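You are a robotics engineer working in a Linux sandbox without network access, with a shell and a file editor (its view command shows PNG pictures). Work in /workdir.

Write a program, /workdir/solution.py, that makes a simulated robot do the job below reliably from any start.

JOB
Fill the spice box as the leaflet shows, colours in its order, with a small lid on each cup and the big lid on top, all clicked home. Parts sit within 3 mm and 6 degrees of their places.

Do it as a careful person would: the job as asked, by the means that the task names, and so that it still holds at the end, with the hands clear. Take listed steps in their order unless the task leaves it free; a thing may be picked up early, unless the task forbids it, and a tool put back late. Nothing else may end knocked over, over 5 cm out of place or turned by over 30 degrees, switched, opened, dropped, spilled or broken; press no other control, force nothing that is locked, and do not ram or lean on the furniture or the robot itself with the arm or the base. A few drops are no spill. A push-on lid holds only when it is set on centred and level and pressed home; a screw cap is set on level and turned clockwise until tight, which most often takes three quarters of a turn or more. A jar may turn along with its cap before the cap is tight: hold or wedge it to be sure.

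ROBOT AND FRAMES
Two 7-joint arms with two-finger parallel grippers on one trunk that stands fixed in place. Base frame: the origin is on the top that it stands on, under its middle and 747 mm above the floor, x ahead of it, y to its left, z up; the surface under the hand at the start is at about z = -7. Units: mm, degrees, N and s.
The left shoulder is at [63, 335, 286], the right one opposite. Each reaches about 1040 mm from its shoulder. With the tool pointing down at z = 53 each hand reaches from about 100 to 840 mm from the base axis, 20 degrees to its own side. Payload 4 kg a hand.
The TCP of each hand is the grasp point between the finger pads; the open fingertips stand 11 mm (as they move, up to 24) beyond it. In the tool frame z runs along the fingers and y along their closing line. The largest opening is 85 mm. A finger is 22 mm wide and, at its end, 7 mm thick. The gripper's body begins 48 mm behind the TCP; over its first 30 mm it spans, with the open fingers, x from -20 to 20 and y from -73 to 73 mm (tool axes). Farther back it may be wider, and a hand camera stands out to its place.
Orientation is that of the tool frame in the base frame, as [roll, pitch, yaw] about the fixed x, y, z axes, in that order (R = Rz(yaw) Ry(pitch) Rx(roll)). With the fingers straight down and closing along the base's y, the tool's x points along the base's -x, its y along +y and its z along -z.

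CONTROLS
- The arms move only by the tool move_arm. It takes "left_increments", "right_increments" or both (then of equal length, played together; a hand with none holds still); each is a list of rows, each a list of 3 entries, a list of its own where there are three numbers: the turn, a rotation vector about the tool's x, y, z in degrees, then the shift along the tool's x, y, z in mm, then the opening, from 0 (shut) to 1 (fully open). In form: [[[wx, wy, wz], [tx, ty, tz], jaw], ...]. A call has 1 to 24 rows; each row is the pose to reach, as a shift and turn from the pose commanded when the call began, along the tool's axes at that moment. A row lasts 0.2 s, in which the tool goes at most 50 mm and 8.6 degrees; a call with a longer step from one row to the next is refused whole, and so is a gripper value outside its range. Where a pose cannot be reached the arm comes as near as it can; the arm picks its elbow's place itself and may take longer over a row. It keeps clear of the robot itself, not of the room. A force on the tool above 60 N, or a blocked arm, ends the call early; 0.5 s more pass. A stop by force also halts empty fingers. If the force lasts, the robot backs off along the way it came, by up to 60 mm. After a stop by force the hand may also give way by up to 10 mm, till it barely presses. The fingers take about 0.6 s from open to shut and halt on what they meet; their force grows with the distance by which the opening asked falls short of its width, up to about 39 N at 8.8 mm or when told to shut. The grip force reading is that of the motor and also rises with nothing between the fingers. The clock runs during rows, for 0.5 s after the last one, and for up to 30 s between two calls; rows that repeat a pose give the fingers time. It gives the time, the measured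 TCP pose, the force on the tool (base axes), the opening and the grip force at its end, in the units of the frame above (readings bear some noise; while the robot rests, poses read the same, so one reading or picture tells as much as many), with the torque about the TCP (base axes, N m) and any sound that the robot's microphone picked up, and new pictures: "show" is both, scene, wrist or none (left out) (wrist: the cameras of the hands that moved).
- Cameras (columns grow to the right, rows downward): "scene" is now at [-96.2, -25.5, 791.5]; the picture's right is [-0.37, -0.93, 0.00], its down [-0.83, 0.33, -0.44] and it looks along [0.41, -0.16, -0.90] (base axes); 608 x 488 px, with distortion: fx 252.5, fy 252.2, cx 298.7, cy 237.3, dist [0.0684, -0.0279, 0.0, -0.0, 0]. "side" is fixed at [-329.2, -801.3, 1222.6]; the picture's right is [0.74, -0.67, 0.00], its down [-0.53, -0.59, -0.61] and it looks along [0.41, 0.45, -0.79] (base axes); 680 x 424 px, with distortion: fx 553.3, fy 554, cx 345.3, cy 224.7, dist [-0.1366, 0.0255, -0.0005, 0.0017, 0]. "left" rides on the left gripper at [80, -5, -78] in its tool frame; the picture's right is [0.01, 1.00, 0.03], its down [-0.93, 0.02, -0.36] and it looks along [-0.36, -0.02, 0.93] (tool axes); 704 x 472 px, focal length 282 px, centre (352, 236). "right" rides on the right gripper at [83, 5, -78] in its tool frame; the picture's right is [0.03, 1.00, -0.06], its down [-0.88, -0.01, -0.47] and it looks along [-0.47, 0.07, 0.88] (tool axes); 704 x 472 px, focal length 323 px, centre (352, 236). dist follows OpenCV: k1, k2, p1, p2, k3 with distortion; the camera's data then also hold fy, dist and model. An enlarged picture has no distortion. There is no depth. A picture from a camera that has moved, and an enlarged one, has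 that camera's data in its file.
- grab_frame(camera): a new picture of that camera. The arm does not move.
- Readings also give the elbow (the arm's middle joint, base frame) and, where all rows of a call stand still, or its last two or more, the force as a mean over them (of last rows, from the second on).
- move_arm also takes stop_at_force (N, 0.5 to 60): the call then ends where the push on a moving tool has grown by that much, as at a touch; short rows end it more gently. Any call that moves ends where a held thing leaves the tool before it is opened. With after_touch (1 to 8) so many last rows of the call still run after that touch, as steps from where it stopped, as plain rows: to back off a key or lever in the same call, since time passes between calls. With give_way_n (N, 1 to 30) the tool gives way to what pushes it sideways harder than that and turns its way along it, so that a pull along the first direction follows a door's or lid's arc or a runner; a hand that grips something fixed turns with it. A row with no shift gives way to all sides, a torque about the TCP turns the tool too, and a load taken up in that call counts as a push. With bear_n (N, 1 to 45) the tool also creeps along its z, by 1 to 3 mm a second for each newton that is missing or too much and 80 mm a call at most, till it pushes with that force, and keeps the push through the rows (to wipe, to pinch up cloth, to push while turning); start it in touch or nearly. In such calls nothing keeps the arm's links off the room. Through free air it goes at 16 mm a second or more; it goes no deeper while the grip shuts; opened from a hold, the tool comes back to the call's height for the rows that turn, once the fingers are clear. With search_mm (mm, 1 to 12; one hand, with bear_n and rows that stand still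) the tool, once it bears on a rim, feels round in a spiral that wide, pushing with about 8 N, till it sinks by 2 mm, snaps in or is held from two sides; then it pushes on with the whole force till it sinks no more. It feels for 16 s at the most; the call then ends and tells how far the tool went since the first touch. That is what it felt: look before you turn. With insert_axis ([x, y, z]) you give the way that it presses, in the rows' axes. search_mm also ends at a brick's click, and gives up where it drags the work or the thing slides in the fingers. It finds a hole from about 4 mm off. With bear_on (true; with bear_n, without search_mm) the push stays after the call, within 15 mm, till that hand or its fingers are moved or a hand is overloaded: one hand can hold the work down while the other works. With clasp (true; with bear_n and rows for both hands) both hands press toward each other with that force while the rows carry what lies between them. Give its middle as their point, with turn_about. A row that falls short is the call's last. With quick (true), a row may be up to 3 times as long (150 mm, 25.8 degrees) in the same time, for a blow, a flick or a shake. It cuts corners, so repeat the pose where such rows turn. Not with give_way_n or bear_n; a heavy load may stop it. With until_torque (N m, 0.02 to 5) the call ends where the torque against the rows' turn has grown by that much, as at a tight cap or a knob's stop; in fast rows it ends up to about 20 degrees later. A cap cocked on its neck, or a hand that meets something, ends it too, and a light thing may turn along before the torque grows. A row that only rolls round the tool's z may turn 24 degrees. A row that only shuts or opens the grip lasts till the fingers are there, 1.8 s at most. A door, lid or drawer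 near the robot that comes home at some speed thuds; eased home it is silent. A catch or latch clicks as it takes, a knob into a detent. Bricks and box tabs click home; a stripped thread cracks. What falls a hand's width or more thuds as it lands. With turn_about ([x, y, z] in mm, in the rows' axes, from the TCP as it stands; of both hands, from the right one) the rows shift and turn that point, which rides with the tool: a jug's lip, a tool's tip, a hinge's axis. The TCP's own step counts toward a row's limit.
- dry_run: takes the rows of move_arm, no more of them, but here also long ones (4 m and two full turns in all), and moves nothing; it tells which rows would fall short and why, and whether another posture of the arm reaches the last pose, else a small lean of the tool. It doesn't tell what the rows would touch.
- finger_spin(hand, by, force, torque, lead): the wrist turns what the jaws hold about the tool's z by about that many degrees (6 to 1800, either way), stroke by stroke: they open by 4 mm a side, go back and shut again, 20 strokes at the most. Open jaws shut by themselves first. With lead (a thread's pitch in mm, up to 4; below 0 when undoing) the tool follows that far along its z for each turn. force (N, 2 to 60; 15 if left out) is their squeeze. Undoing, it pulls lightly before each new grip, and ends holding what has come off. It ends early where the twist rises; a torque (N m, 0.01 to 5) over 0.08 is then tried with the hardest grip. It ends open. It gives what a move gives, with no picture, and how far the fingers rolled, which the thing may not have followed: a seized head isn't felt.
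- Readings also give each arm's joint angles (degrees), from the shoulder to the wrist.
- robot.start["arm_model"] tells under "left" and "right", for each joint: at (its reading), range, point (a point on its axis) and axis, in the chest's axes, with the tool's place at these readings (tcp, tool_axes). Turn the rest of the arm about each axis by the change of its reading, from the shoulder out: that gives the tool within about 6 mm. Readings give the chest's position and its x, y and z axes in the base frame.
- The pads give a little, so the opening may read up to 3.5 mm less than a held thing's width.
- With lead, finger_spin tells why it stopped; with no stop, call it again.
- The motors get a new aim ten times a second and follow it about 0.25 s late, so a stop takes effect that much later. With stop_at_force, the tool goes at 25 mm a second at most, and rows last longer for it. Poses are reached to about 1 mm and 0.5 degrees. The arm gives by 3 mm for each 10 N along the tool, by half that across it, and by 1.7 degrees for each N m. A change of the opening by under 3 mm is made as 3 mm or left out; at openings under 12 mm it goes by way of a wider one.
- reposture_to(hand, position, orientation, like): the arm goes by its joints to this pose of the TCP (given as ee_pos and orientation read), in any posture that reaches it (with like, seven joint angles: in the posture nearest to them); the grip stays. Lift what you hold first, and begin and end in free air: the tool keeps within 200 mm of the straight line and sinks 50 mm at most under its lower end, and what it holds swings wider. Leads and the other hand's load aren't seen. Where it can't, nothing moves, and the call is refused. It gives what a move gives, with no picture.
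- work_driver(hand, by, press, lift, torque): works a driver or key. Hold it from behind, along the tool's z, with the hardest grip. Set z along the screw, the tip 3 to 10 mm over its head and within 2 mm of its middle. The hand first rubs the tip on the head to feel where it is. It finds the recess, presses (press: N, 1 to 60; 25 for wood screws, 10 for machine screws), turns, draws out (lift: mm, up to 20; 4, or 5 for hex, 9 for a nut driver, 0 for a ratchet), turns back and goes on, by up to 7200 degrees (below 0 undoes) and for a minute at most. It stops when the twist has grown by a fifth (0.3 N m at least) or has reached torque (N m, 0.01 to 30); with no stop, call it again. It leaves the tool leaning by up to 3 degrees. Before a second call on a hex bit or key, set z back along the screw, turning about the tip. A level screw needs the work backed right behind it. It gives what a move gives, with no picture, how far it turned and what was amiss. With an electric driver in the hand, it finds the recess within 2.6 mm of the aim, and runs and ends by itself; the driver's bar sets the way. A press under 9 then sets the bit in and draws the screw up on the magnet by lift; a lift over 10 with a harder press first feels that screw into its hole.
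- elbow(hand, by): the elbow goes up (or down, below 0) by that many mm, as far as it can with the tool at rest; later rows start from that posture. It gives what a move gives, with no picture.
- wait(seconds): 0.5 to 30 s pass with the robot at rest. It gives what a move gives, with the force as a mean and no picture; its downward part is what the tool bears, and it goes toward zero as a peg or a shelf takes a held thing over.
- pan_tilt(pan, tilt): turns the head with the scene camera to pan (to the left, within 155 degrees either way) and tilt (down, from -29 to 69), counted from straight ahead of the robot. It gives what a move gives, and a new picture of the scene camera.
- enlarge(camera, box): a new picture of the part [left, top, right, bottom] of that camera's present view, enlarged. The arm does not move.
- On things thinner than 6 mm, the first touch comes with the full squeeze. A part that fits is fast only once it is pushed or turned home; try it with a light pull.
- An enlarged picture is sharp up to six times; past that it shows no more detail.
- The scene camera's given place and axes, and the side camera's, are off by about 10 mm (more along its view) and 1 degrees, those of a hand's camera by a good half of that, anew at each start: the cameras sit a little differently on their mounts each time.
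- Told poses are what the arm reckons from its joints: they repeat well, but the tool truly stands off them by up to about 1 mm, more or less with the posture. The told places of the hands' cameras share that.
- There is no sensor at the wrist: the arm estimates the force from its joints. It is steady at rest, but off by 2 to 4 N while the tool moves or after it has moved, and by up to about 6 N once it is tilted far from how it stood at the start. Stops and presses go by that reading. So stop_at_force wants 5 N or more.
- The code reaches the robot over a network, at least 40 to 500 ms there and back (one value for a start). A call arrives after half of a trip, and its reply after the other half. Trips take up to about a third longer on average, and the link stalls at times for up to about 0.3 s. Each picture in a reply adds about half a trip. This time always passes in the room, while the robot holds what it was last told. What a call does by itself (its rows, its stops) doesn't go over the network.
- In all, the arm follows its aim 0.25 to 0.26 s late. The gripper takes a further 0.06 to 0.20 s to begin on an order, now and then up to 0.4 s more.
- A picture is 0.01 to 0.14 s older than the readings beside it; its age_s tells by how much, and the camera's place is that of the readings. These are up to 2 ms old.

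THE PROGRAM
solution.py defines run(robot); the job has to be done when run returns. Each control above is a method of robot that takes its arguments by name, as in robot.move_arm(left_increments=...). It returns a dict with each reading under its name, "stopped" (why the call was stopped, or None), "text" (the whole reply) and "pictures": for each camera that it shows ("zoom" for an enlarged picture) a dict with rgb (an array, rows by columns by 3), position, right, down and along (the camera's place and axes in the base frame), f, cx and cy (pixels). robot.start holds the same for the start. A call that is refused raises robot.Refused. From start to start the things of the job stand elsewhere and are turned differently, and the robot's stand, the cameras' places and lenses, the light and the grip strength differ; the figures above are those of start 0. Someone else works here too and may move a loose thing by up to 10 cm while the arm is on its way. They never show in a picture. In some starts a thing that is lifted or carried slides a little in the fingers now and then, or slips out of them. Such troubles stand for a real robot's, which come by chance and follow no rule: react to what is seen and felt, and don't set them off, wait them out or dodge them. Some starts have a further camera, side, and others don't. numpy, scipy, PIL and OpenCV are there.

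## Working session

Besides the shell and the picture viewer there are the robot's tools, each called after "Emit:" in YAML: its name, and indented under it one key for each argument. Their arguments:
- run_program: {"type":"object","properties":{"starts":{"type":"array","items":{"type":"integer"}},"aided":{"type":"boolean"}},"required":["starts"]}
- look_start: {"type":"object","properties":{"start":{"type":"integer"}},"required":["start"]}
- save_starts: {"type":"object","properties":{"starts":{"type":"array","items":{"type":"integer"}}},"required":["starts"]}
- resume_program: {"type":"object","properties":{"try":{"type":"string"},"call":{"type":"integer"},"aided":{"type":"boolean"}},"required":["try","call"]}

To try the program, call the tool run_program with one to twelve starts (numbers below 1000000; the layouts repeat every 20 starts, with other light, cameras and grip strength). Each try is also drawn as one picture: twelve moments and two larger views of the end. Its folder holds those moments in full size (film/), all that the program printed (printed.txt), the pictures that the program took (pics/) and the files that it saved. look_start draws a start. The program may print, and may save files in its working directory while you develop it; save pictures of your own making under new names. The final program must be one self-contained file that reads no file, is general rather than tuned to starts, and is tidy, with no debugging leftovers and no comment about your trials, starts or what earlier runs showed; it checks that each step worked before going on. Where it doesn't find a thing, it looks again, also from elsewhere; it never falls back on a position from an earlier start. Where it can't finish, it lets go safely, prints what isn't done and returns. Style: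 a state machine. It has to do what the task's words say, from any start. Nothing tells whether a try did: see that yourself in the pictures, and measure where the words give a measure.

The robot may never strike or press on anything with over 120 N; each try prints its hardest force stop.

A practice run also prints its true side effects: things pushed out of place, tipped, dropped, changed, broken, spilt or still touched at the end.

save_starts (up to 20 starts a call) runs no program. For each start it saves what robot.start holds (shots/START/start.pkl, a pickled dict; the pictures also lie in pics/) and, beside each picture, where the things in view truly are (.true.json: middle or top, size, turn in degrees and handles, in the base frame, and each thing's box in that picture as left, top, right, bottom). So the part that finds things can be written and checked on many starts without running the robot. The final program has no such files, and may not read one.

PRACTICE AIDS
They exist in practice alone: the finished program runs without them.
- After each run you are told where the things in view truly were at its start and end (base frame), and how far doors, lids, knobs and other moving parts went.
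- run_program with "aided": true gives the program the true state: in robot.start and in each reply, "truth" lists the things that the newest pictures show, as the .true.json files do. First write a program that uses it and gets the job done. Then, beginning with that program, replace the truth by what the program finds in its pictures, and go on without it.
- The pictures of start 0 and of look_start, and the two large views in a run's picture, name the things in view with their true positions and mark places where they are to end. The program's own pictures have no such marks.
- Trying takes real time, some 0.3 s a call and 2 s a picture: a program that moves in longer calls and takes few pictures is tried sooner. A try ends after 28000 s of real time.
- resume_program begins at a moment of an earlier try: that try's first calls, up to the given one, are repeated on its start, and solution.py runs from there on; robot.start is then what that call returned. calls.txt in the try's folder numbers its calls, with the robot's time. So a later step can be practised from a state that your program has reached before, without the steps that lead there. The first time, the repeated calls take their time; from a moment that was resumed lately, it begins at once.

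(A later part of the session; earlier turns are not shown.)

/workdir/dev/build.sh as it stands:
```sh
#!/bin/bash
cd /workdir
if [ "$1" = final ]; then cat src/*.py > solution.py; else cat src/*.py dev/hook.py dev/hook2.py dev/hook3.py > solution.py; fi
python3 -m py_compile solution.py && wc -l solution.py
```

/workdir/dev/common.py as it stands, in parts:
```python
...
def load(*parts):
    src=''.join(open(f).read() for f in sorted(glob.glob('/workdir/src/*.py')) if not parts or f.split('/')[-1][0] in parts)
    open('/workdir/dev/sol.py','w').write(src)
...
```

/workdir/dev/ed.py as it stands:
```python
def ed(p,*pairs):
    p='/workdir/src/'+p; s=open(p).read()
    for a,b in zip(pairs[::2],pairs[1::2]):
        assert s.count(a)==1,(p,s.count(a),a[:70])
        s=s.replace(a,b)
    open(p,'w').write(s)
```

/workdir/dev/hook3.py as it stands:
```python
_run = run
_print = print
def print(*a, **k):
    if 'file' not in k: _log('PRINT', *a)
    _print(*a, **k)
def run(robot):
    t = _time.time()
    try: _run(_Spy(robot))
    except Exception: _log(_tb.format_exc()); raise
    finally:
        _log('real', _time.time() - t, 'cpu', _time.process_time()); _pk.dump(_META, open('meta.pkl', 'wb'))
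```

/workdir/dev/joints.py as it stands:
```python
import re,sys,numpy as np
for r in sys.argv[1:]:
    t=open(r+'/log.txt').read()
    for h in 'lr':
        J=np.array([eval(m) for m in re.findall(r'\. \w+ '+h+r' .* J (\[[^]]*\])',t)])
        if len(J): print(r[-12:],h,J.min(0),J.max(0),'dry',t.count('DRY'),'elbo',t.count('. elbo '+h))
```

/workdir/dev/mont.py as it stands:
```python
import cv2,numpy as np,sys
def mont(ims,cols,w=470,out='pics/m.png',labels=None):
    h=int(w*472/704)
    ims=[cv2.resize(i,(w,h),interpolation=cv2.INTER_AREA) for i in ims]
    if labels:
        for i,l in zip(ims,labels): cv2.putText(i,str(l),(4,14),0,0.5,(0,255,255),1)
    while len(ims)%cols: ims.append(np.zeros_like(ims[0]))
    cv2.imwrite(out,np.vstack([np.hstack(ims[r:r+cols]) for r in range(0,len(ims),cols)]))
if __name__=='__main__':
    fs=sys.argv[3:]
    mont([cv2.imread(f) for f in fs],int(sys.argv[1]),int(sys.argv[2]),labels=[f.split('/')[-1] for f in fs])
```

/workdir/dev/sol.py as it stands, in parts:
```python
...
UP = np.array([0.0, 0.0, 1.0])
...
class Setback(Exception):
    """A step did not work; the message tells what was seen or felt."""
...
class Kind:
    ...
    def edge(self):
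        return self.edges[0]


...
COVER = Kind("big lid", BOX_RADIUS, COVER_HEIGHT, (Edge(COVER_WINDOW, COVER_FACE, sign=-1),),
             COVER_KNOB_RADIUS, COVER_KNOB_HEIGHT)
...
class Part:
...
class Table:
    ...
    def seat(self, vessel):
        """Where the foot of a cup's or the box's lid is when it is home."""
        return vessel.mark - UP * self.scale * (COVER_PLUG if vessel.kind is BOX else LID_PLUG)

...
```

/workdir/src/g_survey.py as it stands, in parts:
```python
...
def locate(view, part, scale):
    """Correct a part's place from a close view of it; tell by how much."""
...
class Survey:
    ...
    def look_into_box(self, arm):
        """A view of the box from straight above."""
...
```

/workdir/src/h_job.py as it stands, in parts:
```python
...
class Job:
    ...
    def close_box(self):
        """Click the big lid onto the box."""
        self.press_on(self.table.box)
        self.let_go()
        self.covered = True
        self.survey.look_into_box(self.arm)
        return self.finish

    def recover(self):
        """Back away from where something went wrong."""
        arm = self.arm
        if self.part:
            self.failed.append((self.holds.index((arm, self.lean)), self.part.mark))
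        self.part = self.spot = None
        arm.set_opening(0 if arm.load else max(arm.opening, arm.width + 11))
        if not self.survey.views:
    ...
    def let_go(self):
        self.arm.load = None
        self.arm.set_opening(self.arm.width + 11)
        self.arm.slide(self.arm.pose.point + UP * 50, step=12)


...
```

Emit:
run_program:
  starts: [11,12,13,14,15,16,18,19]
  aided: true

```text
start 11: the program ran to its end; ended at 535 s after 347 calls; force stops 0; side effects: none; picture: runs/012_start11/film.png
truly, at the start (base frame, mm): round spice box middle [208.0, -112.0, 26.0], turned 98.0 degrees; chilli cup middle [175.0, 285.0, 16.0], turned 10.0 degrees; fennel cup middle [367.0, 140.0, 16.0], turned 138.0 degrees; lentil cup middle [300.0, 161.0, 16.0], turned 14.0 degrees; split gram cup middle [409.0, -83.0, 12.0], turned 82.0 degrees; mustard cup middle [283.0, 258.0, 16.0], turned -54.0 degrees; turmeric cup middle [350.0, 241.0, 16.0], turned -158.0 degrees; cumin cup middle [205.0, 135.0, 16.0], turned -158.0 degrees; small clear lid middle [199.0, -288.0, 8.0], turned 69.0 degrees; small clear lid middle [385.0, -185.0, 4.0], turned -19.0 degrees; small clear lid middle [419.0, -269.0, 8.0], turned 153.0 degrees; small clear lid middle [218.0, -348.0, 8.0], turned 179.0 degrees; small clear lid middle [321.0, -338.0, 8.0], turned 161.0 degrees; small clear lid middle [408.0, -354.0, 8.0], turned 178.0 degrees; small clear lid middle [226.0, -434.0, 8.0], turned -46.0 degrees; big window lid middle [346.0, -468.0, 13.0], turned 150.0 degrees
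truly, at the end (base frame, mm): round spice box middle [209.0, -112.0, 26.0], turned 98.0 degrees; chilli cup middle [210.0, -111.0, 16.0], turned 77.0 degrees; fennel cup middle [263.0, -110.0, 16.0], turned 144.0 degrees; lentil cup middle [235.0, -63.0, 16.0], turned 6.0 degrees; split gram cup middle [180.0, -66.0, 16.0], turned 59.0 degrees; mustard cup middle [155.0, -114.0, 16.0], turned -115.0 degrees; turmeric cup middle [185.0, -159.0, 16.0], turned 129.0 degrees; cumin cup middle [239.0, -157.0, 16.0], turned 174.0 degrees; small clear lid middle [155.0, -114.0, 43.0], turned -6.0 degrees; small clear lid middle [185.0, -159.0, 43.0], turned -52.0 degrees; small clear lid middle [263.0, -110.0, 43.0], turned 147.0 degrees; small clear lid middle [180.0, -66.0, 43.0], turned 168.0 degrees; small clear lid middle [239.0, -157.0, 43.0], turned -109.0 degrees; small clear lid middle [235.0, -63.0, 43.0], turned -166.0 degrees; small clear lid middle [210.0, -111.0, 43.0], turned 27.0 degrees; big window lid middle [209.0, -112.0, 69.0], turned -129.0 degrees
The spice box is filled and closed.

start 12: the program ran to its end; ended at 612 s after 421 calls; force stops 0; side effects: none; picture: runs/012_start12/film.png
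truly, at the start (base frame, mm): round spice box middle [299.0, -13.0, 26.0], turned -78.0 degrees; cumin cup middle [401.0, 209.0, 15.0], turned 28.0 degrees; fennel cup middle [308.0, 277.0, 15.0], turned -129.0 degrees; mustard cup middle [99.0, 233.0, 11.0], turned 53.0 degrees; split gram cup middle [384.0, 338.0, 15.0], turned 141.0 degrees; chilli cup middle [302.0, 355.0, 15.0], turned 33.0 degrees; turmeric cup middle [306.0, 189.0, 15.0], turned 105.0 degrees; lentil cup middle [225.0, 230.0, 15.0], turned -2.0 degrees; small clear lid middle [222.0, -212.0, 7.0], turned -167.0 degrees; small clear lid middle [341.0, -184.0, 7.0], turned 8.0 degrees; small clear lid middle [426.0, 47.0, 3.0], turned 158.0 degrees; small clear lid middle [261.0, -300.0, 7.0], turned 60.0 degrees; small clear lid middle [353.0, -260.0, 7.0], turned 134.0 degrees; small clear lid middle [449.0, -236.0, 7.0], turned -68.0 degrees; small clear lid middle [271.0, -384.0, 7.0], turned 69.0 degrees; big window lid middle [419.0, -377.0, 12.0], turned -168.0 degrees
truly, at the end (base frame, mm): round spice box middle [230.0, -26.0, 26.0], turned -78.0 degrees; cumin cup middle [229.0, -26.0, 16.0], turned -16.0 degrees; fennel cup middle [287.0, -19.0, 16.0], turned -143.0 degrees; mustard cup middle [253.0, 29.0, 16.0], turned 149.0 degrees; split gram cup middle [194.0, 20.0, 16.0], turned 72.0 degrees; chilli cup middle [172.0, -34.0, 16.0], turned -31.0 degrees; turmeric cup middle [207.0, -80.0, 16.0], turned 100.0 degrees; lentil cup middle [265.0, -73.0, 16.0], turned -9.0 degrees; small clear lid middle [172.0, -34.0, 45.0], turned -151.0 degrees; small clear lid middle [194.0, 20.0, 45.0], turned 2.0 degrees; small clear lid middle [229.0, -26.0, 45.0], turned 140.0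 degrees; small clear lid middle [287.0, -19.0, 45.0], turned 105.0 degrees; small clear lid middle [265.0, -73.0, 45.0], turned -114.0 degrees; small clear lid middle [207.0, -80.0, 45.0], turned -37.0 degrees; small clear lid middle [253.0, 29.0, 45.0], turned 145.0 degrees; big window lid middle [230.0, -26.0, 73.0], turned -100.0 degrees
pack: the box is not where it was
The spice box is filled and closed.

start 13: the program ran to its end; ended at 617 s after 424 calls; force stops 0; side effects: none; picture: runs/012_start13/film.png
truly, at the start (base frame, mm): round spice box middle [358.0, -12.0, 28.0], turned -98.0 degrees; turmeric cup middle [388.0, 355.0, 18.0], turned -50.0 degrees; cumin cup middle [309.0, 367.0, 18.0], turned 113.0 degrees; mustard cup middle [224.0, 397.0, 14.0], turned -31.0 degrees; split gram cup middle [353.0, 212.0, 18.0], turned 82.0 degrees; chilli cup middle [461.0, 204.0, 18.0], turned -59.0 degrees; lentil cup middle [483.0, 283.0, 18.0], turned -68.0 degrees; fennel cup middle [384.0, 269.0, 18.0], turned 144.0 degrees; small clear lid middle [235.0, -160.0, 10.0], turned 143.0 degrees; small clear lid middle [316.0, -179.0, 10.0], turned 83.0 degrees; small clear lid middle [413.0, -163.0, 10.0], turned 52.0 degrees; small clear lid middle [212.0, -254.0, 10.0], turned -44.0 degrees; small clear lid middle [304.0, -246.0, 10.0], turned -126.0 degrees; small clear lid middle [385.0, -225.0, 10.0], turned -150.0 degrees; small clear lid middle [215.0, -321.0, 10.0], turned 33.0 degrees; big window lid middle [357.0, -375.0, 15.0], turned 134.0 degrees
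truly, at the end (base frame, mm): round spice box middle [359.0, -11.0, 28.0], turned -98.0 degrees; turmeric cup middle [359.0, -12.0, 18.0], turned -103.0 degrees; cumin cup middle [412.0, -18.0, 18.0], turned 75.0 degrees; mustard cup middle [392.0, 30.0, 18.0], turned -81.0 degrees; split gram cup middle [338.0, 37.0, 18.0], turned 13.0 degrees; chilli cup middle [306.0, -5.0, 18.0], turned -80.0 degrees; lentil cup middle [326.0, -54.0, 18.0], turned -117.0 degrees; fennel cup middle [379.0, -62.0, 18.0], turned 104.0 degrees; small clear lid middle [392.0, 30.0, 44.0], turned -175.0 degrees; small clear lid middle [306.0, -5.0, 44.0], turned 122.0 degrees; small clear lid middle [326.0, -54.0, 44.0], turned 51.0 degrees; small clear lid middle [359.0, -12.0, 44.0], turned -2.0 degrees; small clear lid middle [379.0, -62.0, 44.0], turned -114.0 degrees; small clear lid middle [338.0, 37.0, 44.0], turned -118.0 degrees; small clear lid middle [412.0, -18.0, 44.0], turned 51.0 degrees; big window lid middle [359.0, -11.0, 70.0], turned -171.0 degrees
pick: the small lid is not where it was
The spice box is filled and closed.

start 14: the program ran to its end; ended at 541 s after 368 calls; force stops 0; side effects: none; picture: runs/012_start14/film.png
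truly, at the start (base frame, mm): round spice box middle [318.0, -36.0, 30.0], turned 16.0 degrees; fennel cup middle [243.0, 162.0, 20.0], turned 32.0 degrees; turmeric cup middle [369.0, -239.0, 20.0], turned 91.0 degrees; mustard cup middle [352.0, 248.0, 20.0], turned 36.0 degrees; split gram cup middle [284.0, 245.0, 20.0], turned -20.0 degrees; lentil cup middle [427.0, 350.0, 20.0], turned 13.0 degrees; cumin cup middle [396.0, -301.0, 20.0], turned -115.0 degrees; chilli cup middle [454.0, 257.0, 20.0], turned 73.0 degrees; small clear lid middle [302.0, -220.0, 12.0], turned -121.0 degrees; small clear lid middle [342.0, 337.0, 12.0], turned -41.0 degrees; small clear lid middle [478.0, -227.0, 12.0], turned -79.0 degrees; small clear lid middle [320.0, -316.0, 12.0], turned -31.0 degrees; small clear lid middle [211.0, 253.0, 12.0], turned 136.0 degrees; small clear lid middle [505.0, -307.0, 12.0], turned 158.0 degrees; small clear lid middle [284.0, -380.0, 12.0], turned 166.0 degrees; big window lid middle [429.0, -433.0, 16.0], turned -153.0 degrees
truly, at the end (base frame, mm): round spice box middle [318.0, -34.0, 30.0], turned 16.0 degrees; fennel cup middle [318.0, -35.0, 20.0], turned 11.0 degrees; turmeric cup middle [374.0, -31.0, 20.0], turned 147.0 degrees; mustard cup middle [344.0, 17.0, 20.0], turned 54.0 degrees; split gram cup middle [287.0, 12.0, 20.0], turned -17.0 degrees; lentil cup middle [262.0, -39.0, 20.0], turned -21.0 degrees; cumin cup middle [294.0, -85.0, 20.0], turned -74.0 degrees; chilli cup middle [349.0, -82.0, 20.0], turned 28.0 degrees; small clear lid middle [349.0, -82.0, 48.0], turned -110.0 degrees; small clear lid middle [262.0, -39.0, 48.0], turned -74.0 degrees; small clear lid middle [318.0, -35.0, 48.0],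 turned -45.0 degrees; small clear lid middle [287.0, 12.0, 48.0], turned 22.0 degrees; small clear lid middle [374.0, -31.0, 48.0], turned 133.0 degrees; small clear lid middle [344.0, 17.0, 48.0], turned -155.0 degrees; small clear lid middle [294.0, -85.0, 48.0], turned -136.0 degrees; big window lid middle [318.0, -34.0, 75.0], turned -88.0 degrees
The spice box is filled and closed.

start 15: the program ran to its end; ended at 609 s after 388 calls; force stops 0; side effects: none; picture: runs/012_start15/film.png
truly, at the start (base frame, mm): round spice box middle [335.0, -11.0, 27.0], turned -56.0 degrees; cumin cup middle [376.0, 276.0, 17.0], turned 69.0 degrees; lentil cup middle [297.0, 310.0, 17.0], turned -50.0 degrees; chilli cup middle [250.0, -250.0, 17.0], turned -82.0 degrees; split gram cup middle [304.0, 189.0, 17.0], turned -156.0 degrees; mustard cup middle [420.0, -162.0, 17.0], turned -123.0 degrees; turmeric cup middle [385.0, 350.0, 17.0], turned -129.0 degrees; fennel cup middle [199.0, 268.0, 17.0], turned -160.0 degrees; small clear lid middle [243.0, -182.0, 9.0], turned -60.0 degrees; small clear lid middle [330.0, -248.0, 9.0], turned 90.0 degrees; small clear lid middle [346.0, -186.0, 9.0], turned 15.0 degrees; small clear lid middle [289.0, 404.0, 9.0], turned 61.0 degrees; small clear lid middle [189.0, 370.0, 9.0], turned 58.0 degrees; small clear lid middle [433.0, -250.0, 9.0], turned -18.0 degrees; small clear lid middle [267.0, -316.0, 9.0], turned 60.0 degrees; big window lid middle [381.0, -375.0, 14.0], turned 114.0 degrees
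truly, at the end (base frame, mm): round spice box middle [336.0, -11.0, 27.0], turned -56.0 degrees; cumin cup middle [336.0, -12.0, 17.0], turned 43.0 degrees; lentil cup middle [390.0, -6.0, 17.0], turned -91.0 degrees; chilli cup middle [358.0, 38.0, 17.0], turned -54.0 degrees; split gram cup middle [305.0, 34.0, 17.0], turned -165.0 degrees; mustard cup middle [282.0, -16.0, 17.0], turned -109.0 degrees; turmeric cup middle [313.0, -61.0, 17.0], turned 171.0 degrees; fennel cup middle [368.0, -56.0, 17.0], turned 150.0 degrees; small clear lid middle [336.0, -12.0, 44.0], turned -41.0 degrees; small clear lid middle [313.0, -61.0, 44.0], turned 98.0 degrees; small clear lid middle [282.0, -16.0, 44.0], turned -3.0 degrees; small clear lid middle [390.0, -6.0, 44.0], turned -2.0 degrees; small clear lid middle [368.0, -56.0, 44.0], turned -25.0 degrees; small clear lid middle [305.0, 34.0, 44.0], turned 10.0 degrees; small clear lid middle [358.0, 38.0, 44.0], turned 73.0 degrees; big window lid middle [336.0, -11.0, 70.0], turned 171.0 degrees
The spice box is filled and closed.

start 16: the program ran to its end; ended at 735 s after 452 calls; force stops 0; side effects: none; picture: runs/012_start16/film.png
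truly, at the start (base frame, mm): round spice box middle [346.0, 11.0, 29.0], turned -93.0 degrees; cumin cup middle [305.0, 264.0, 20.0], turned 50.0 degrees; fennel cup middle [202.0, 433.0, 20.0], turned -153.0 degrees; lentil cup middle [393.0, 315.0, 20.0], turned -15.0 degrees; split gram cup middle [329.0, 171.0, 20.0], turned 154.0 degrees; turmeric cup middle [274.0, 364.0, 20.0], turned -18.0 degrees; mustard cup middle [217.0, 202.0, 20.0], turned 161.0 degrees; chilli cup middle [411.0, 206.0, 20.0], turned 145.0 degrees; small clear lid middle [241.0, -178.0, 12.0], turned 127.0 degrees; small clear lid middle [305.0, -175.0, 12.0], turned 45.0 degrees; small clear lid middle [420.0, -146.0, 12.0], turned -156.0 degrees; small clear lid middle [259.0, -246.0, 12.0], turned -140.0 degrees; small clear lid middle [335.0, -242.0, 12.0], turned -77.0 degrees; small clear lid middle [408.0, -218.0, 12.0], turned 92.0 degrees; small clear lid middle [245.0, -348.0, 12.0], turned 176.0 degrees; big window lid middle [420.0, -352.0, 16.0], turned 136.0 degrees
truly, at the end (base frame, mm): round spice box middle [287.0, 28.0, 29.0], turned -93.0 degrees; cumin cup middle [287.0, 28.0, 19.0], turned 40.0 degrees; fennel cup middle [337.0, 33.0, 19.0], turned 123.0 degrees; lentil cup middle [308.0, 74.0, 19.0], turned -58.0 degrees; split gram cup middle [257.0, 70.0, 19.0], turned 156.0 degrees; turmeric cup middle [235.0, 22.0, 19.0], turned -87.0 degrees; mustard cup middle [266.0, -18.0, 19.0], turned 143.0 degrees; chilli cup middle [317.0, -14.0, 19.0], turned 112.0 degrees; small clear lid middle [235.0, 22.0, 45.0], turned 136.0 degrees; small clear lid middle [337.0, 33.0, 45.0], turned 17.0 degrees; small clear lid middle [287.0, 28.0, 45.0], turned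 -128.0 degrees; small clear lid middle [317.0, -14.0, 45.0], turned -122.0 degrees; small clear lid middle [266.0, -18.0, 45.0], turned -39.0 degrees; small clear lid middle [257.0, 70.0, 45.0], turned 108.0 degrees; small clear lid middle [308.0, 74.0, 45.0], turned -156.0 degrees; big window lid middle [287.0, 28.0, 70.0], turned -162.0 degrees
pack: the box is not where it was
The spice box is filled and closed.

start 18: the program ran to its end; ended at 574 s after 339 calls; force stops 0; side effects: none; picture: runs/012_start18/film.png
truly, at the start (base frame, mm): round spice box middle [392.0, -149.0, 30.0], turned -96.0 degrees; chilli cup middle [266.0, -424.0, 21.0], turned 5.0 degrees; fennel cup middle [370.0, -355.0, 21.0], turned 44.0 degrees; cumin cup middle [318.0, 256.0, 21.0], turned -71.0 degrees; split gram cup middle [422.0, 198.0, 21.0], turned 102.0 degrees; mustard cup middle [154.0, 174.0, 17.0], turned -58.0 degrees; lentil cup middle [423.0, 118.0, 21.0], turned -99.0 degrees; turmeric cup middle [331.0, 164.0, 21.0], turned 160.0 degrees; small clear lid middle [280.0, -352.0, 13.0], turned -98.0 degrees; small clear lid middle [222.0, 118.0, 13.0], turned -163.0 degrees; small clear lid middle [470.0, -348.0, 13.0], turned 1.0 degrees; small clear lid middle [333.0, 48.0, 13.0], turned -90.0 degrees; small clear lid middle [356.0, -434.0, 13.0], turned -43.0 degrees; small clear lid middle [483.0, -419.0, 13.0], turned -69.0 degrees; small clear lid middle [291.0, -484.0, 13.0], turned -89.0 degrees; big window lid middle [413.0, -547.0, 17.0], turned 122.0 degrees
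truly, at the end (base frame, mm): round spice box middle [392.0, -150.0, 30.0], turned -96.0 degrees; chilli cup middle [392.0, -150.0, 20.0], turned 58.0 degrees; fennel cup middle [445.0, -147.0, 20.0], turned 74.0 degrees; cumin cup middle [416.0, -102.0, 20.0], turned -105.0 degrees; split gram cup middle [361.0, -105.0, 20.0], turned 66.0 degrees; mustard cup middle [338.0, -155.0, 20.0], turned -104.0 degrees; lentil cup middle [369.0, -198.0, 20.0], turned -112.0 degrees; turmeric cup middle [423.0, -194.0, 20.0], turned 135.0 degrees; small clear lid middle [392.0, -150.0, 47.0], turned -94.0 degrees; small clear lid middle [361.0, -105.0, 47.0], turned -166.0 degrees; small clear lid middle [369.0, -198.0, 47.0], turned 41.0 degrees; small clear lid middle [416.0, -102.0, 47.0], turned -95.0 degrees; small clear lid middle [338.0, -155.0, 47.0], turned 39.0 degrees; small clear lid middle [445.0, -147.0, 47.0], turned -2.0 degrees; small clear lid middle [423.0, -194.0, 47.0], turned -19.0 degrees; big window lid middle [392.0, -150.0, 73.0], turned -178.0 degrees
The spice box is filled and closed.

start 19: the program ran to its end; ended at 675 s after 394 calls; force stops 0; side effects: none; picture: runs/012_start19/film.png
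truly, at the start (base frame, mm): round spice box middle [311.0, 48.0, 30.0], turned -61.0 degrees; chilli cup middle [257.0, 436.0, 21.0], turned -19.0 degrees; fennel cup middle [199.0, 505.0, 21.0], turned 26.0 degrees; cumin cup middle [357.0, 273.0, 21.0], turned -42.0 degrees; split gram cup middle [354.0, 366.0, 21.0], turned 7.0 degrees; mustard cup middle [297.0, 235.0, 21.0], turned 178.0 degrees; lentil cup middle [196.0, 324.0, 21.0], turned -9.0 degrees; turmeric cup middle [277.0, 357.0, 21.0], turned 94.0 degrees; small clear lid middle [216.0, -125.0, 13.0], turned 166.0 degrees; small clear lid middle [340.0, -112.0, 13.0], turned 101.0 degrees; small clear lid middle [402.0, -123.0, 13.0], turned -11.0 degrees; small clear lid middle [234.0, -193.0, 13.0], turned -167.0 degrees; small clear lid middle [337.0, -181.0, 13.0], turned -41.0 degrees; small clear lid middle [407.0, -186.0, 13.0], turned 171.0 degrees; small clear lid middle [247.0, -261.0, 13.0], turned -114.0 degrees; big window lid middle [359.0, -328.0, 17.0], turned 170.0 degrees
truly, at the end (base frame, mm): round spice box middle [312.0, 50.0, 30.0], turned -61.0 degrees; chilli cup middle [312.0, 50.0, 20.0], turned -95.0 degrees; fennel cup middle [364.0, 55.0, 20.0], turned -69.0 degrees; cumin cup middle [333.0, 97.0, 20.0], turned -72.0 degrees; split gram cup middle [282.0, 92.0, 20.0], turned -47.0 degrees; mustard cup middle [261.0, 43.0, 20.0], turned 145.0 degrees; lentil cup middle [292.0, 2.0, 20.0], turned 58.0 degrees; turmeric cup middle [343.0, 9.0, 20.0], turned 37.0 degrees; small clear lid middle [364.0, 55.0, 46.0], turned -164.0 degrees; small clear lid middle [261.0, 43.0, 46.0], turned 88.0 degrees; small clear lid middle [343.0, 9.0, 46.0], turned -7.0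 degrees; small clear lid middle [312.0, 50.0, 46.0], turned -144.0 degrees; small clear lid middle [292.0, 2.0, 46.0], turned -14.0 degrees; small clear lid middle [282.0, 92.0, 46.0], turned 179.0 degrees; small clear lid middle [333.0, 97.0, 46.0], turned -82.0 degrees; big window lid middle [312.0, 50.0, 71.0], turned -134.0 degrees
The spice box is filled and closed.
```

View /workdir/runs/012_start12/film.png

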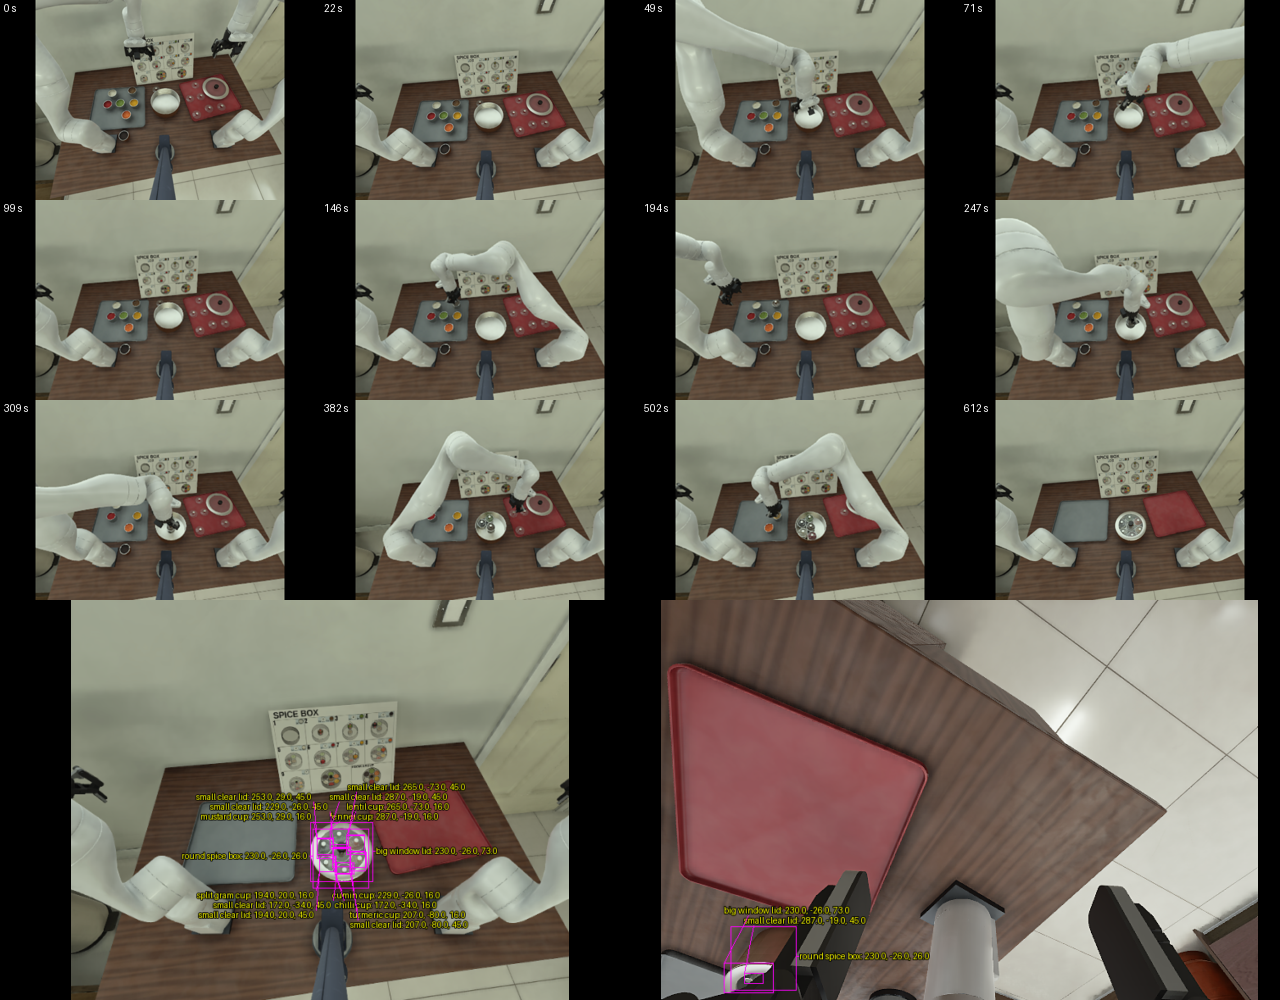

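```bash
cd /workdir && cat dev/show.py; python3 dev/show.py runs/012_start12 1 900 $(python3 -c "
import pickle
m=pickle.load(open('runs/012_start12/meta.pkl','rb'))
print(m[2][0])"); grep -h "repo" runs/012_*/log.txt | sed -E 's/ F \[[^]]*\] w [0-9.]+//; s/  +/ /g' | cut -c1-170 | head -5;  python3 dev/joints.py runs/012_*
```

```text
import pickle,sys,cv2
sys.path.insert(0,'/workdir/dev')
from mont import mont
M=pickle.load(open(sys.argv[1]+'/meta.pkl','rb'))
cols,w=int(sys.argv[2]),int(sys.argv[3])
want=[]
for a in sys.argv[4:]:
    if '-' in a: lo,hi=map(int,a.split('-')); want+=[m for m in M if lo<=m[0]<=hi]
    else: want+=[m for m in M if m[0]==int(a)]
mont([cv2.imdecode(list(m[3].values())[0]['rgb'],1)[...,::-1].copy() for m in want],cols,w,labels=[f'{m[0]} {m[6]}' for m in want])
[6] . repo l 0 11.0 [243.4, 592.5, 258.3] J [-52, 5, 3, 110, 0, 64, 0] 
[10] . repo r 0 19.9 [243.5, -592.5, 257.4] J [-51, 5, 4, 111, 0, 63, 0] 
[50] . repo l 0 71.5 [243.8, 592.5, 258.2] J [-50, 5, 5, 110, 0, 64, 0] 
[85] . repo r 0 122.3 [243.8, -592.0, 258.4] J [-57, 5, -2, 110, 0, 63, 0] 
[185] . repo r 0 295.4 [243.8, -591.9, 257.7] J [-52, 5, 3, 110, 0, 64, 1] 
/012_start11 l [ -52  -17  -59   34  -19   23 -101] [ 71  73  38 136  33  80 114] dry 2 elbo 4
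/012_start11 r [-175  -26 -148   59  -32    8  -90] [ 66  58  56 142  33  70 130] dry 2 elbo 5
/012_start12 l [-156  -65 -165   49  -37   15 -111] [ 62  55  42 142  41  83 106] dry 4 elbo 8
/012_start12 r [ -94   -4  -90   55  -12   14 -114] [ 65  58  42 133  38  78 105] dry 4 elbo 4
/012_start13 l [ -65   -3  -68   46  -15   19 -109] [ 76  66  57 140  38  78 106] dry 4 elbo 5
/012_start13 r [ -73   -3  -67  100  -13   16 -109] [ 40  39  39 133  37  73 111] dry 4 elbo 4
/012_start14 l [ -73   -3  -69   67  -15   13 -105] [ 62  56  43 137  34  72 109] dry 4 elbo 4
/012_start14 r [ -68   -3  -60   51  -13    9 -111] [ 71  59  33 140  37  72 112] dry 4 elbo 4
/012_start15 l [ -54   -3  -58   56  -13   18 -110] [ 68  62  38 135  38  74 106] dry 9 elbo 3
/012_start15 r [ -88   -4  -85   55  -27    4 -110] [ 71  63  70 137  38  74 109] dry 9 elbo 2
/012_start16 l [ -54   -3  -66   55  -13    9 -110] [ 67  64  52 140  37  78 106] dry 4 elbo 7
/012_start16 r [ -88   -3  -87   53  -14   14 -110] [ 64  61  39 135  38  76 108] dry 4 elbo 3
/012_start18 l [-50  -3 -51  74 -15  12 -95] [ 61  49  24 139  30  77 109] dry 4 elbo 2
/012_start18 r [ -63  -16  -57   73  -31   14 -108] [ 79  49 110 138  37  76  99] dry 4 elbo 3
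/012_start19 l [ -57   -3  -58   61  -17   17 -111] [ 65  61  36 140  36  76 106] dry 4 elbo 4
/012_start19 r [ -55   -3  -58   43  -16   17 -106] [ 70  62  56 133  34  77 109] dry 4 elbo 4
```

View /workdir/pics/m.png

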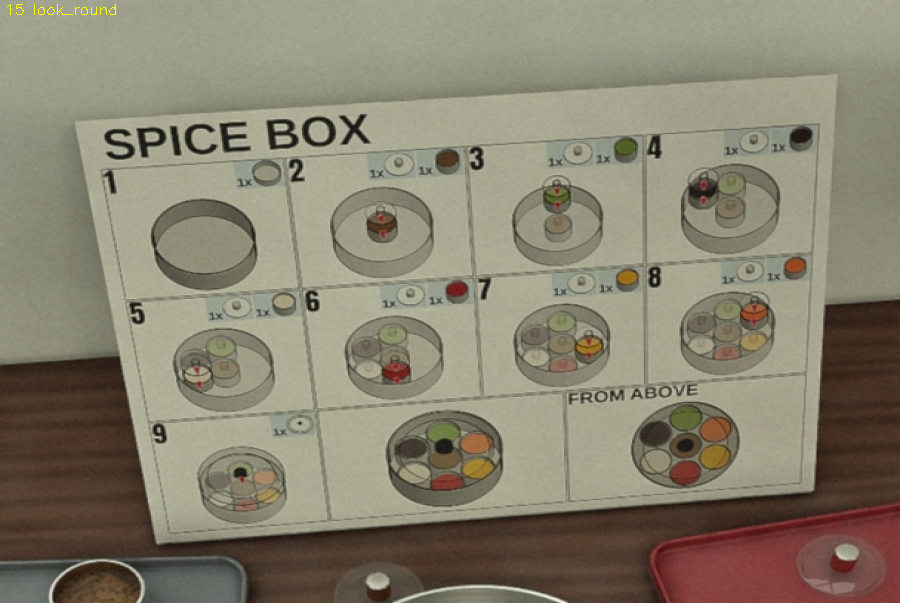

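```bash
cd /workdir/dev && python3 - <<'E'
from ed import ed
ed('h_job.py','''        self.let_go()
        self.covered = True
        self.survey.look_into_box(self.arm)
        return self.finish
''','''        self.let_go()
        return self.check_cover

    def check_cover(self):
        """See from above that the big lid has stayed in its seat."""
        table = self.table
        cover = Part(COVER, table.seat(table.box) + UP * table.scale * COVER.edge.height)
        if locate(self.survey.look_into_box(self.arm), cover, table.scale) > 6:
            raise Setback("the big lid lies off the box")
        self.covered = True
        return self.finish
''')
E
cd ..; dev/build.sh; cat dev/events.py; python3 dev/events.py runs/012_* runs/011_start{9,10,17} | cut -c1-250
```

```text
1571 solution.py
import pickle,sys,re,numpy as np
for f in sys.argv[1:]:
    M=pickle.load(open(f+'/meta.pkl','rb')); known=[]; out=[]
    for n,call,cam,pics,rd,truth,state in M:
        tcps=[np.array(rd[h+'_ee_pos']) for h in('left','right')]
        for t in truth or []:
            c=np.array(t['centre'])
            same=[k for k in known if k['name']==t['name']]
            if any(np.linalg.norm(c-k['centre'])<4 for k in same): continue
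            known.append(t)
            near=min(np.linalg.norm((c-p)[:2]) for p in tcps)<22
            if t['name'].startswith('small') and state=='look_round' and len(same)<7: continue
            if same and not near: out.append(f"[{n} {state}] {t['name'][:8]} {c.astype(int).tolist()} tilt {t['tilt']} yaw {t['yaw']}"+('' if t['name'].startswith('small') else f" from {same[-1]['centre']} yaw {same[-1]['yaw']}"))
    print(f); [print('   ',o) for o in out[:8]]
    for l in open(f+'/log.txt'):
        m=re.match(r"\[(\d+)\]\s+inhand ([a-z ]+) \[([^\]]*)\] (.*)",l)
        if m:
            p=np.array(m[3].split(),float); T=[t for t in eval(m[4]) if t[0][:3]==('big' if 'big' in m[2] else 'sma')]
            top=p[2]+(22.4 if 'big' in m[2] else .5)
            if not T: print('    lost',l[:80]); continue
            t=min(T,key=lambda t:abs(t[2][1]-top)); d=np.array([*t[1],t[2][1]])-[p[0],p[1],top]
            if np.abs(d).max()>2 or t[3]>1: print('    inhand',m[1],m[2],d.round(1),'tilt',t[3])
runs/012_start11
    [118 check_box] chilli c [209, -111, 16] tilt 0 yaw 77.0 from [209.0, -111.0, 95.0] yaw 76.0
    [118 check_box] small cl [209, -111, 43] tilt 0 yaw 27.0
    [150 check_box] fennel c [262, -110, 16] tilt 0 yaw 143.0 from [260.0, -110.0, 95.0] yaw 143.0
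    [150 check_box] small cl [262, -110, 43] tilt 0 yaw 147.0
    [182 check_box] lentil c [234, -64, 16] tilt 0 yaw 6.0 from [234.0, -64.0, 96.0] yaw 7.0
    [182 check_box] small cl [234, -64, 43] tilt 0 yaw -166.0
    [251 check_box] mustard  [155, -114, 16] tilt 0 yaw -115.0 from [154.0, -113.0, 95.0] yaw -115.0
    [251 check_box] small cl [155, -114, 43] tilt 0 yaw -6.0
    inhand 98 small lid [ 1.7 -0.2  2.2] tilt 0
    inhand 275 closed cup [-0.1 -0.5  2.1] tilt 0
runs/012_start12
    [84 pick] round sp [230, -26, 26] tilt 0 yaw -78.0 from [299.0, -13.0, 26.0] yaw -78.0
    [115 search] small cl [401, 208, 44] tilt 0 yaw -175.0
    [179 check_box] cumin cu [229, -27, 16] tilt 0 yaw -16.0 from [228.0, -25.0, 99.0] yaw -16.0
    [179 check_box] small cl [229, -27, 45] tilt 0 yaw 140.0
    [213 check_box] fennel c [287, -19, 16] tilt 0 yaw -143.0 from [287.0, -19.0, 101.0] yaw -144.0
    [213 check_box] small cl [287, -19, 45] tilt 0 yaw 105.0
    [250 check_box] mustard  [253, 28, 16] tilt 0 yaw 149.0 from [251.0, 29.0, 101.0] yaw 149.0
    [250 check_box] small cl [253, 28, 45] tilt 0 yaw 145.0
    inhand 404 big lid [0.2 0.3 2.9] tilt 0
runs/012_start13
    [119 check_box] turmeric [358, -12, 18] tilt 0 yaw -103.0 from [357.0, -11.0, 95.0] yaw -103.0
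    [119 check_box] small cl [358, -12, 44] tilt 0 yaw -2.0
    [155 check_box] cumin cu [411, -18, 18] tilt 0 yaw 75.0 from [410.0, -19.0, 89.0] yaw 75.0
    [155 check_box] small cl [411, -18, 44] tilt 0 yaw 51.0
    [191 check_box] mustard  [391, 30, 18] tilt 0 yaw -81.0 from [391.0, 31.0, 95.0] yaw -81.0
    [191 check_box] small cl [391, 30, 44] tilt 0 yaw -175.0
    [197 pick] small cl [377, -254, 10] tilt 0 yaw -148.0
    [316 check_box] chilli c [305, -5, 18] tilt 0 yaw -80.0 from [304.0, -4.0, 96.0] yaw -80.0
    inhand 132 small lid [-0.1 -0.2 -5.8] tilt 0
    inhand 365 small lid [ 0.6 -0.7 -5.7] tilt 1
runs/012_start14
    [120 check_box] fennel c [317, -36, 20] tilt 0 yaw 11.0 from [318.0, -34.0, 101.0] yaw 12.0
    [120 check_box] small cl [317, -36, 48] tilt 0 yaw -45.0
    [154 check_box] turmeric [374, -32, 20] tilt 0 yaw 147.0 from [374.0, -32.0, 101.0] yaw 147.0
    [154 check_box] small cl [374, -32, 48] tilt 0 yaw 133.0
    [189 check_box] mustard  [343, 16, 20] tilt 0 yaw 54.0 from [343.0, 15.0, 101.0] yaw 54.0
    [189 check_box] small cl [343, 16, 48] tilt 0 yaw -155.0
    [224 check_box] split gr [286, 12, 20] tilt 0 yaw -17.0 from [285.0, 11.0, 101.0] yaw -17.0
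    [224 check_box] small cl [286, 12, 48] tilt 0 yaw 22.0
    inhand 353 big lid [0.1 0.1 2.8] tilt 1
runs/012_start15
    [118 check_box] cumin cu [336, -12, 17] tilt 0 yaw 43.0 from [336.0, -12.0, 96.0] yaw 43.0
    [118 check_box] small cl [336, -12, 44] tilt 0 yaw -41.0
    [152 check_box] lentil c [390, -6, 17] tilt 0 yaw -91.0 from [389.0, -7.0, 96.0] yaw -91.0
    [152 check_box] small cl [390, -6, 44] tilt 0 yaw -2.0
    [191 check_box] chilli c [358, 38, 17] tilt 0 yaw -54.0 from [342.0, 53.0, 95.0] yaw -54.0
    [191 check_box] small cl [358, 38, 44] tilt 0 yaw 73.0
    [231 check_box] split gr [305, 33, 17] tilt 0 yaw -165.0 from [305.0, 33.0, 97.0] yaw -165.0
    [231 check_box] small cl [305, 33, 44] tilt 0 yaw 10.0
runs/012_start16
    [86 pick] round sp [287, 27, 29] tilt 0 yaw -93.0 from [346.0, 11.0, 29.0] yaw -93.0
    [120 search] small cl [305, 263, 45] tilt 0 yaw -118.0
    [183 check_box] cumin cu [287, 28, 19] tilt 0 yaw 40.0 from [287.0, 27.0, 96.0] yaw 41.0
    [183 check_box] small cl [287, 28, 45] tilt 0 yaw -128.0
    [223 check_box] fennel c [337, 32, 19] tilt 0 yaw 123.0 from [338.0, 31.0, 96.0] yaw 124.0
    [223 check_box] small cl [337, 32, 45] tilt 0 yaw 17.0
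    [258 check_box] lentil c [307, 73, 19] tilt 0 yaw -58.0 from [292.0, 88.0, 93.0] yaw -59.0
    [258 check_box] small cl [307, 73, 45] tilt 0 yaw -156.0
runs/012_start18
    [113 check_box] chilli c [392, -149, 21] tilt 0 yaw 58.0 from [390.0, -149.0, 98.0] yaw 58.0
    [113 check_box] small cl [392, -149, 47] tilt 0 yaw -94.0
    [144 check_box] fennel c [445, -146, 20] tilt 0 yaw 74.0 from [444.0, -145.0, 97.0] yaw 74.0
    [144 check_box] small cl [445, -146, 47] tilt 0 yaw -2.0
    [178 check_box] cumin cu [416, -101, 20] tilt 0 yaw -105.0 from [416.0, -102.0, 98.0] yaw -105.0
    [178 check_box] small cl [416, -101, 47] tilt 0 yaw -95.0
    [246 check_box] mustard  [338, -154, 20] tilt 0 yaw -104.0 from [337.0, -154.0, 98.0] yaw -104.0
    [246 check_box] small cl [338, -154, 47] tilt 0 yaw 39.0
runs/012_start19
    [123 check_box] chilli c [311, 48, 20] tilt 0 yaw -95.0 from [311.0, 50.0, 95.0] yaw -95.0
    [123 check_box] small cl [311, 48, 46] tilt 0 yaw -144.0
    [161 check_box] fennel c [362, 54, 20] tilt 0 yaw -69.0 from [362.0, 54.0, 95.0] yaw -69.0
    [161 check_box] small cl [362, 54, 46] tilt 0 yaw -164.0
    [198 check_box] cumin cu [332, 95, 20] tilt 0 yaw -72.0 from [331.0, 96.0, 96.0] yaw -72.0
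    [198 check_box] small cl [332, 95, 46] tilt 0 yaw -82.0
    [271 check_box] mustard  [260, 42, 20] tilt 0 yaw 145.0 from [261.0, 42.0, 96.0] yaw 145.0
    [271 check_box] small cl [260, 42, 46] tilt 0 yaw 88.0
    inhand 152 closed cup [ 0.9 -0.3  3.1] tilt 0
runs/011_start9
    [107 check_box] cumin cu [332, 15, 23] tilt 0 yaw -137.0 from [332.0, 15.0, 99.0] yaw -137.0
    [107 check_box] small cl [332, 15, 49] tilt 0 yaw -60.0
    [141 check_box] fennel c [385, 12, 23] tilt 0 yaw -40.0 from [384.0, 12.0, 100.0] yaw -40.0
    [141 check_box] small cl [385, 12, 49] tilt 0 yaw -174.0
    [177 check_box] mustard  [361, 59, 23] tilt 0 yaw 52.0 from [362.0, 60.0, 101.0] yaw 52.0
    [177 check_box] small cl [361, 59, 49] tilt 0 yaw -13.0
    [243 check_box] chilli c [280, 19, 23] tilt 0 yaw -20.0 from [279.0, 19.0, 99.0] yaw -20.0
    [243 check_box] small cl [280, 19, 49] tilt 0 yaw 134.0
runs/011_start10
    [115 check_box] cumin cu [329, -13, 21] tilt 0 yaw 47.0 from [330.0, -12.0, 97.0] yaw 48.0
    [115 check_box] small cl [329, -13, 48] tilt 0 yaw -79.0
    [150 check_box] lentil c [385, -11, 21] tilt 0 yaw -80.0 from [385.0, -11.0, 100.0] yaw -80.0
    [150 check_box] small cl [385, -11, 48] tilt 0 yaw -9.0
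    [185 check_box] chilli c [355, 35, 21] tilt 0 yaw 12.0 from [355.0, 35.0, 101.0] yaw 12.0
    [185 check_box] small cl [355, 35, 48] tilt 0 yaw -108.0
    [261 check_box] mustard  [276, -17, 21] tilt 0 yaw 174.0 from [273.0, -18.0, 101.0] yaw 174.0
    [261 check_box] small cl [276, -17, 48] tilt 0 yaw 159.0
    inhand 89 small lid [-1.5 -0.1 -3.8] tilt 0
runs/011_start17
    [108 check_box] cumin cu [286, -171, 14] tilt 0 yaw 158.0 from [283.0, -169.0, 91.0] yaw 159.0
    [108 check_box] small cl [286, -171, 41] tilt 0 yaw -57.0
    [149 check_box] lentil c [339, -177, 14] tilt 0 yaw -10.0 from [338.0, -177.0, 92.0] yaw -10.0
    [149 check_box] small cl [339, -177, 41] tilt 0 yaw 36.0
    [187 check_box] chilli c [318, -127, 14] tilt 0 yaw 143.0 from [317.0, -127.0, 92.0] yaw 143.0
    [187 check_box] small cl [318, -127, 41] tilt 0 yaw 67.0
    [227 check_box] split gr [263, -122, 14] tilt 0 yaw 80.0 from [263.0, -122.0, 92.0] yaw 81.0
    [227 check_box] small cl [263, -122, 41] tilt 0 yaw 180.0
    inhand 99 closed cup [-0.8 -0.2  2.4] tilt 0
```

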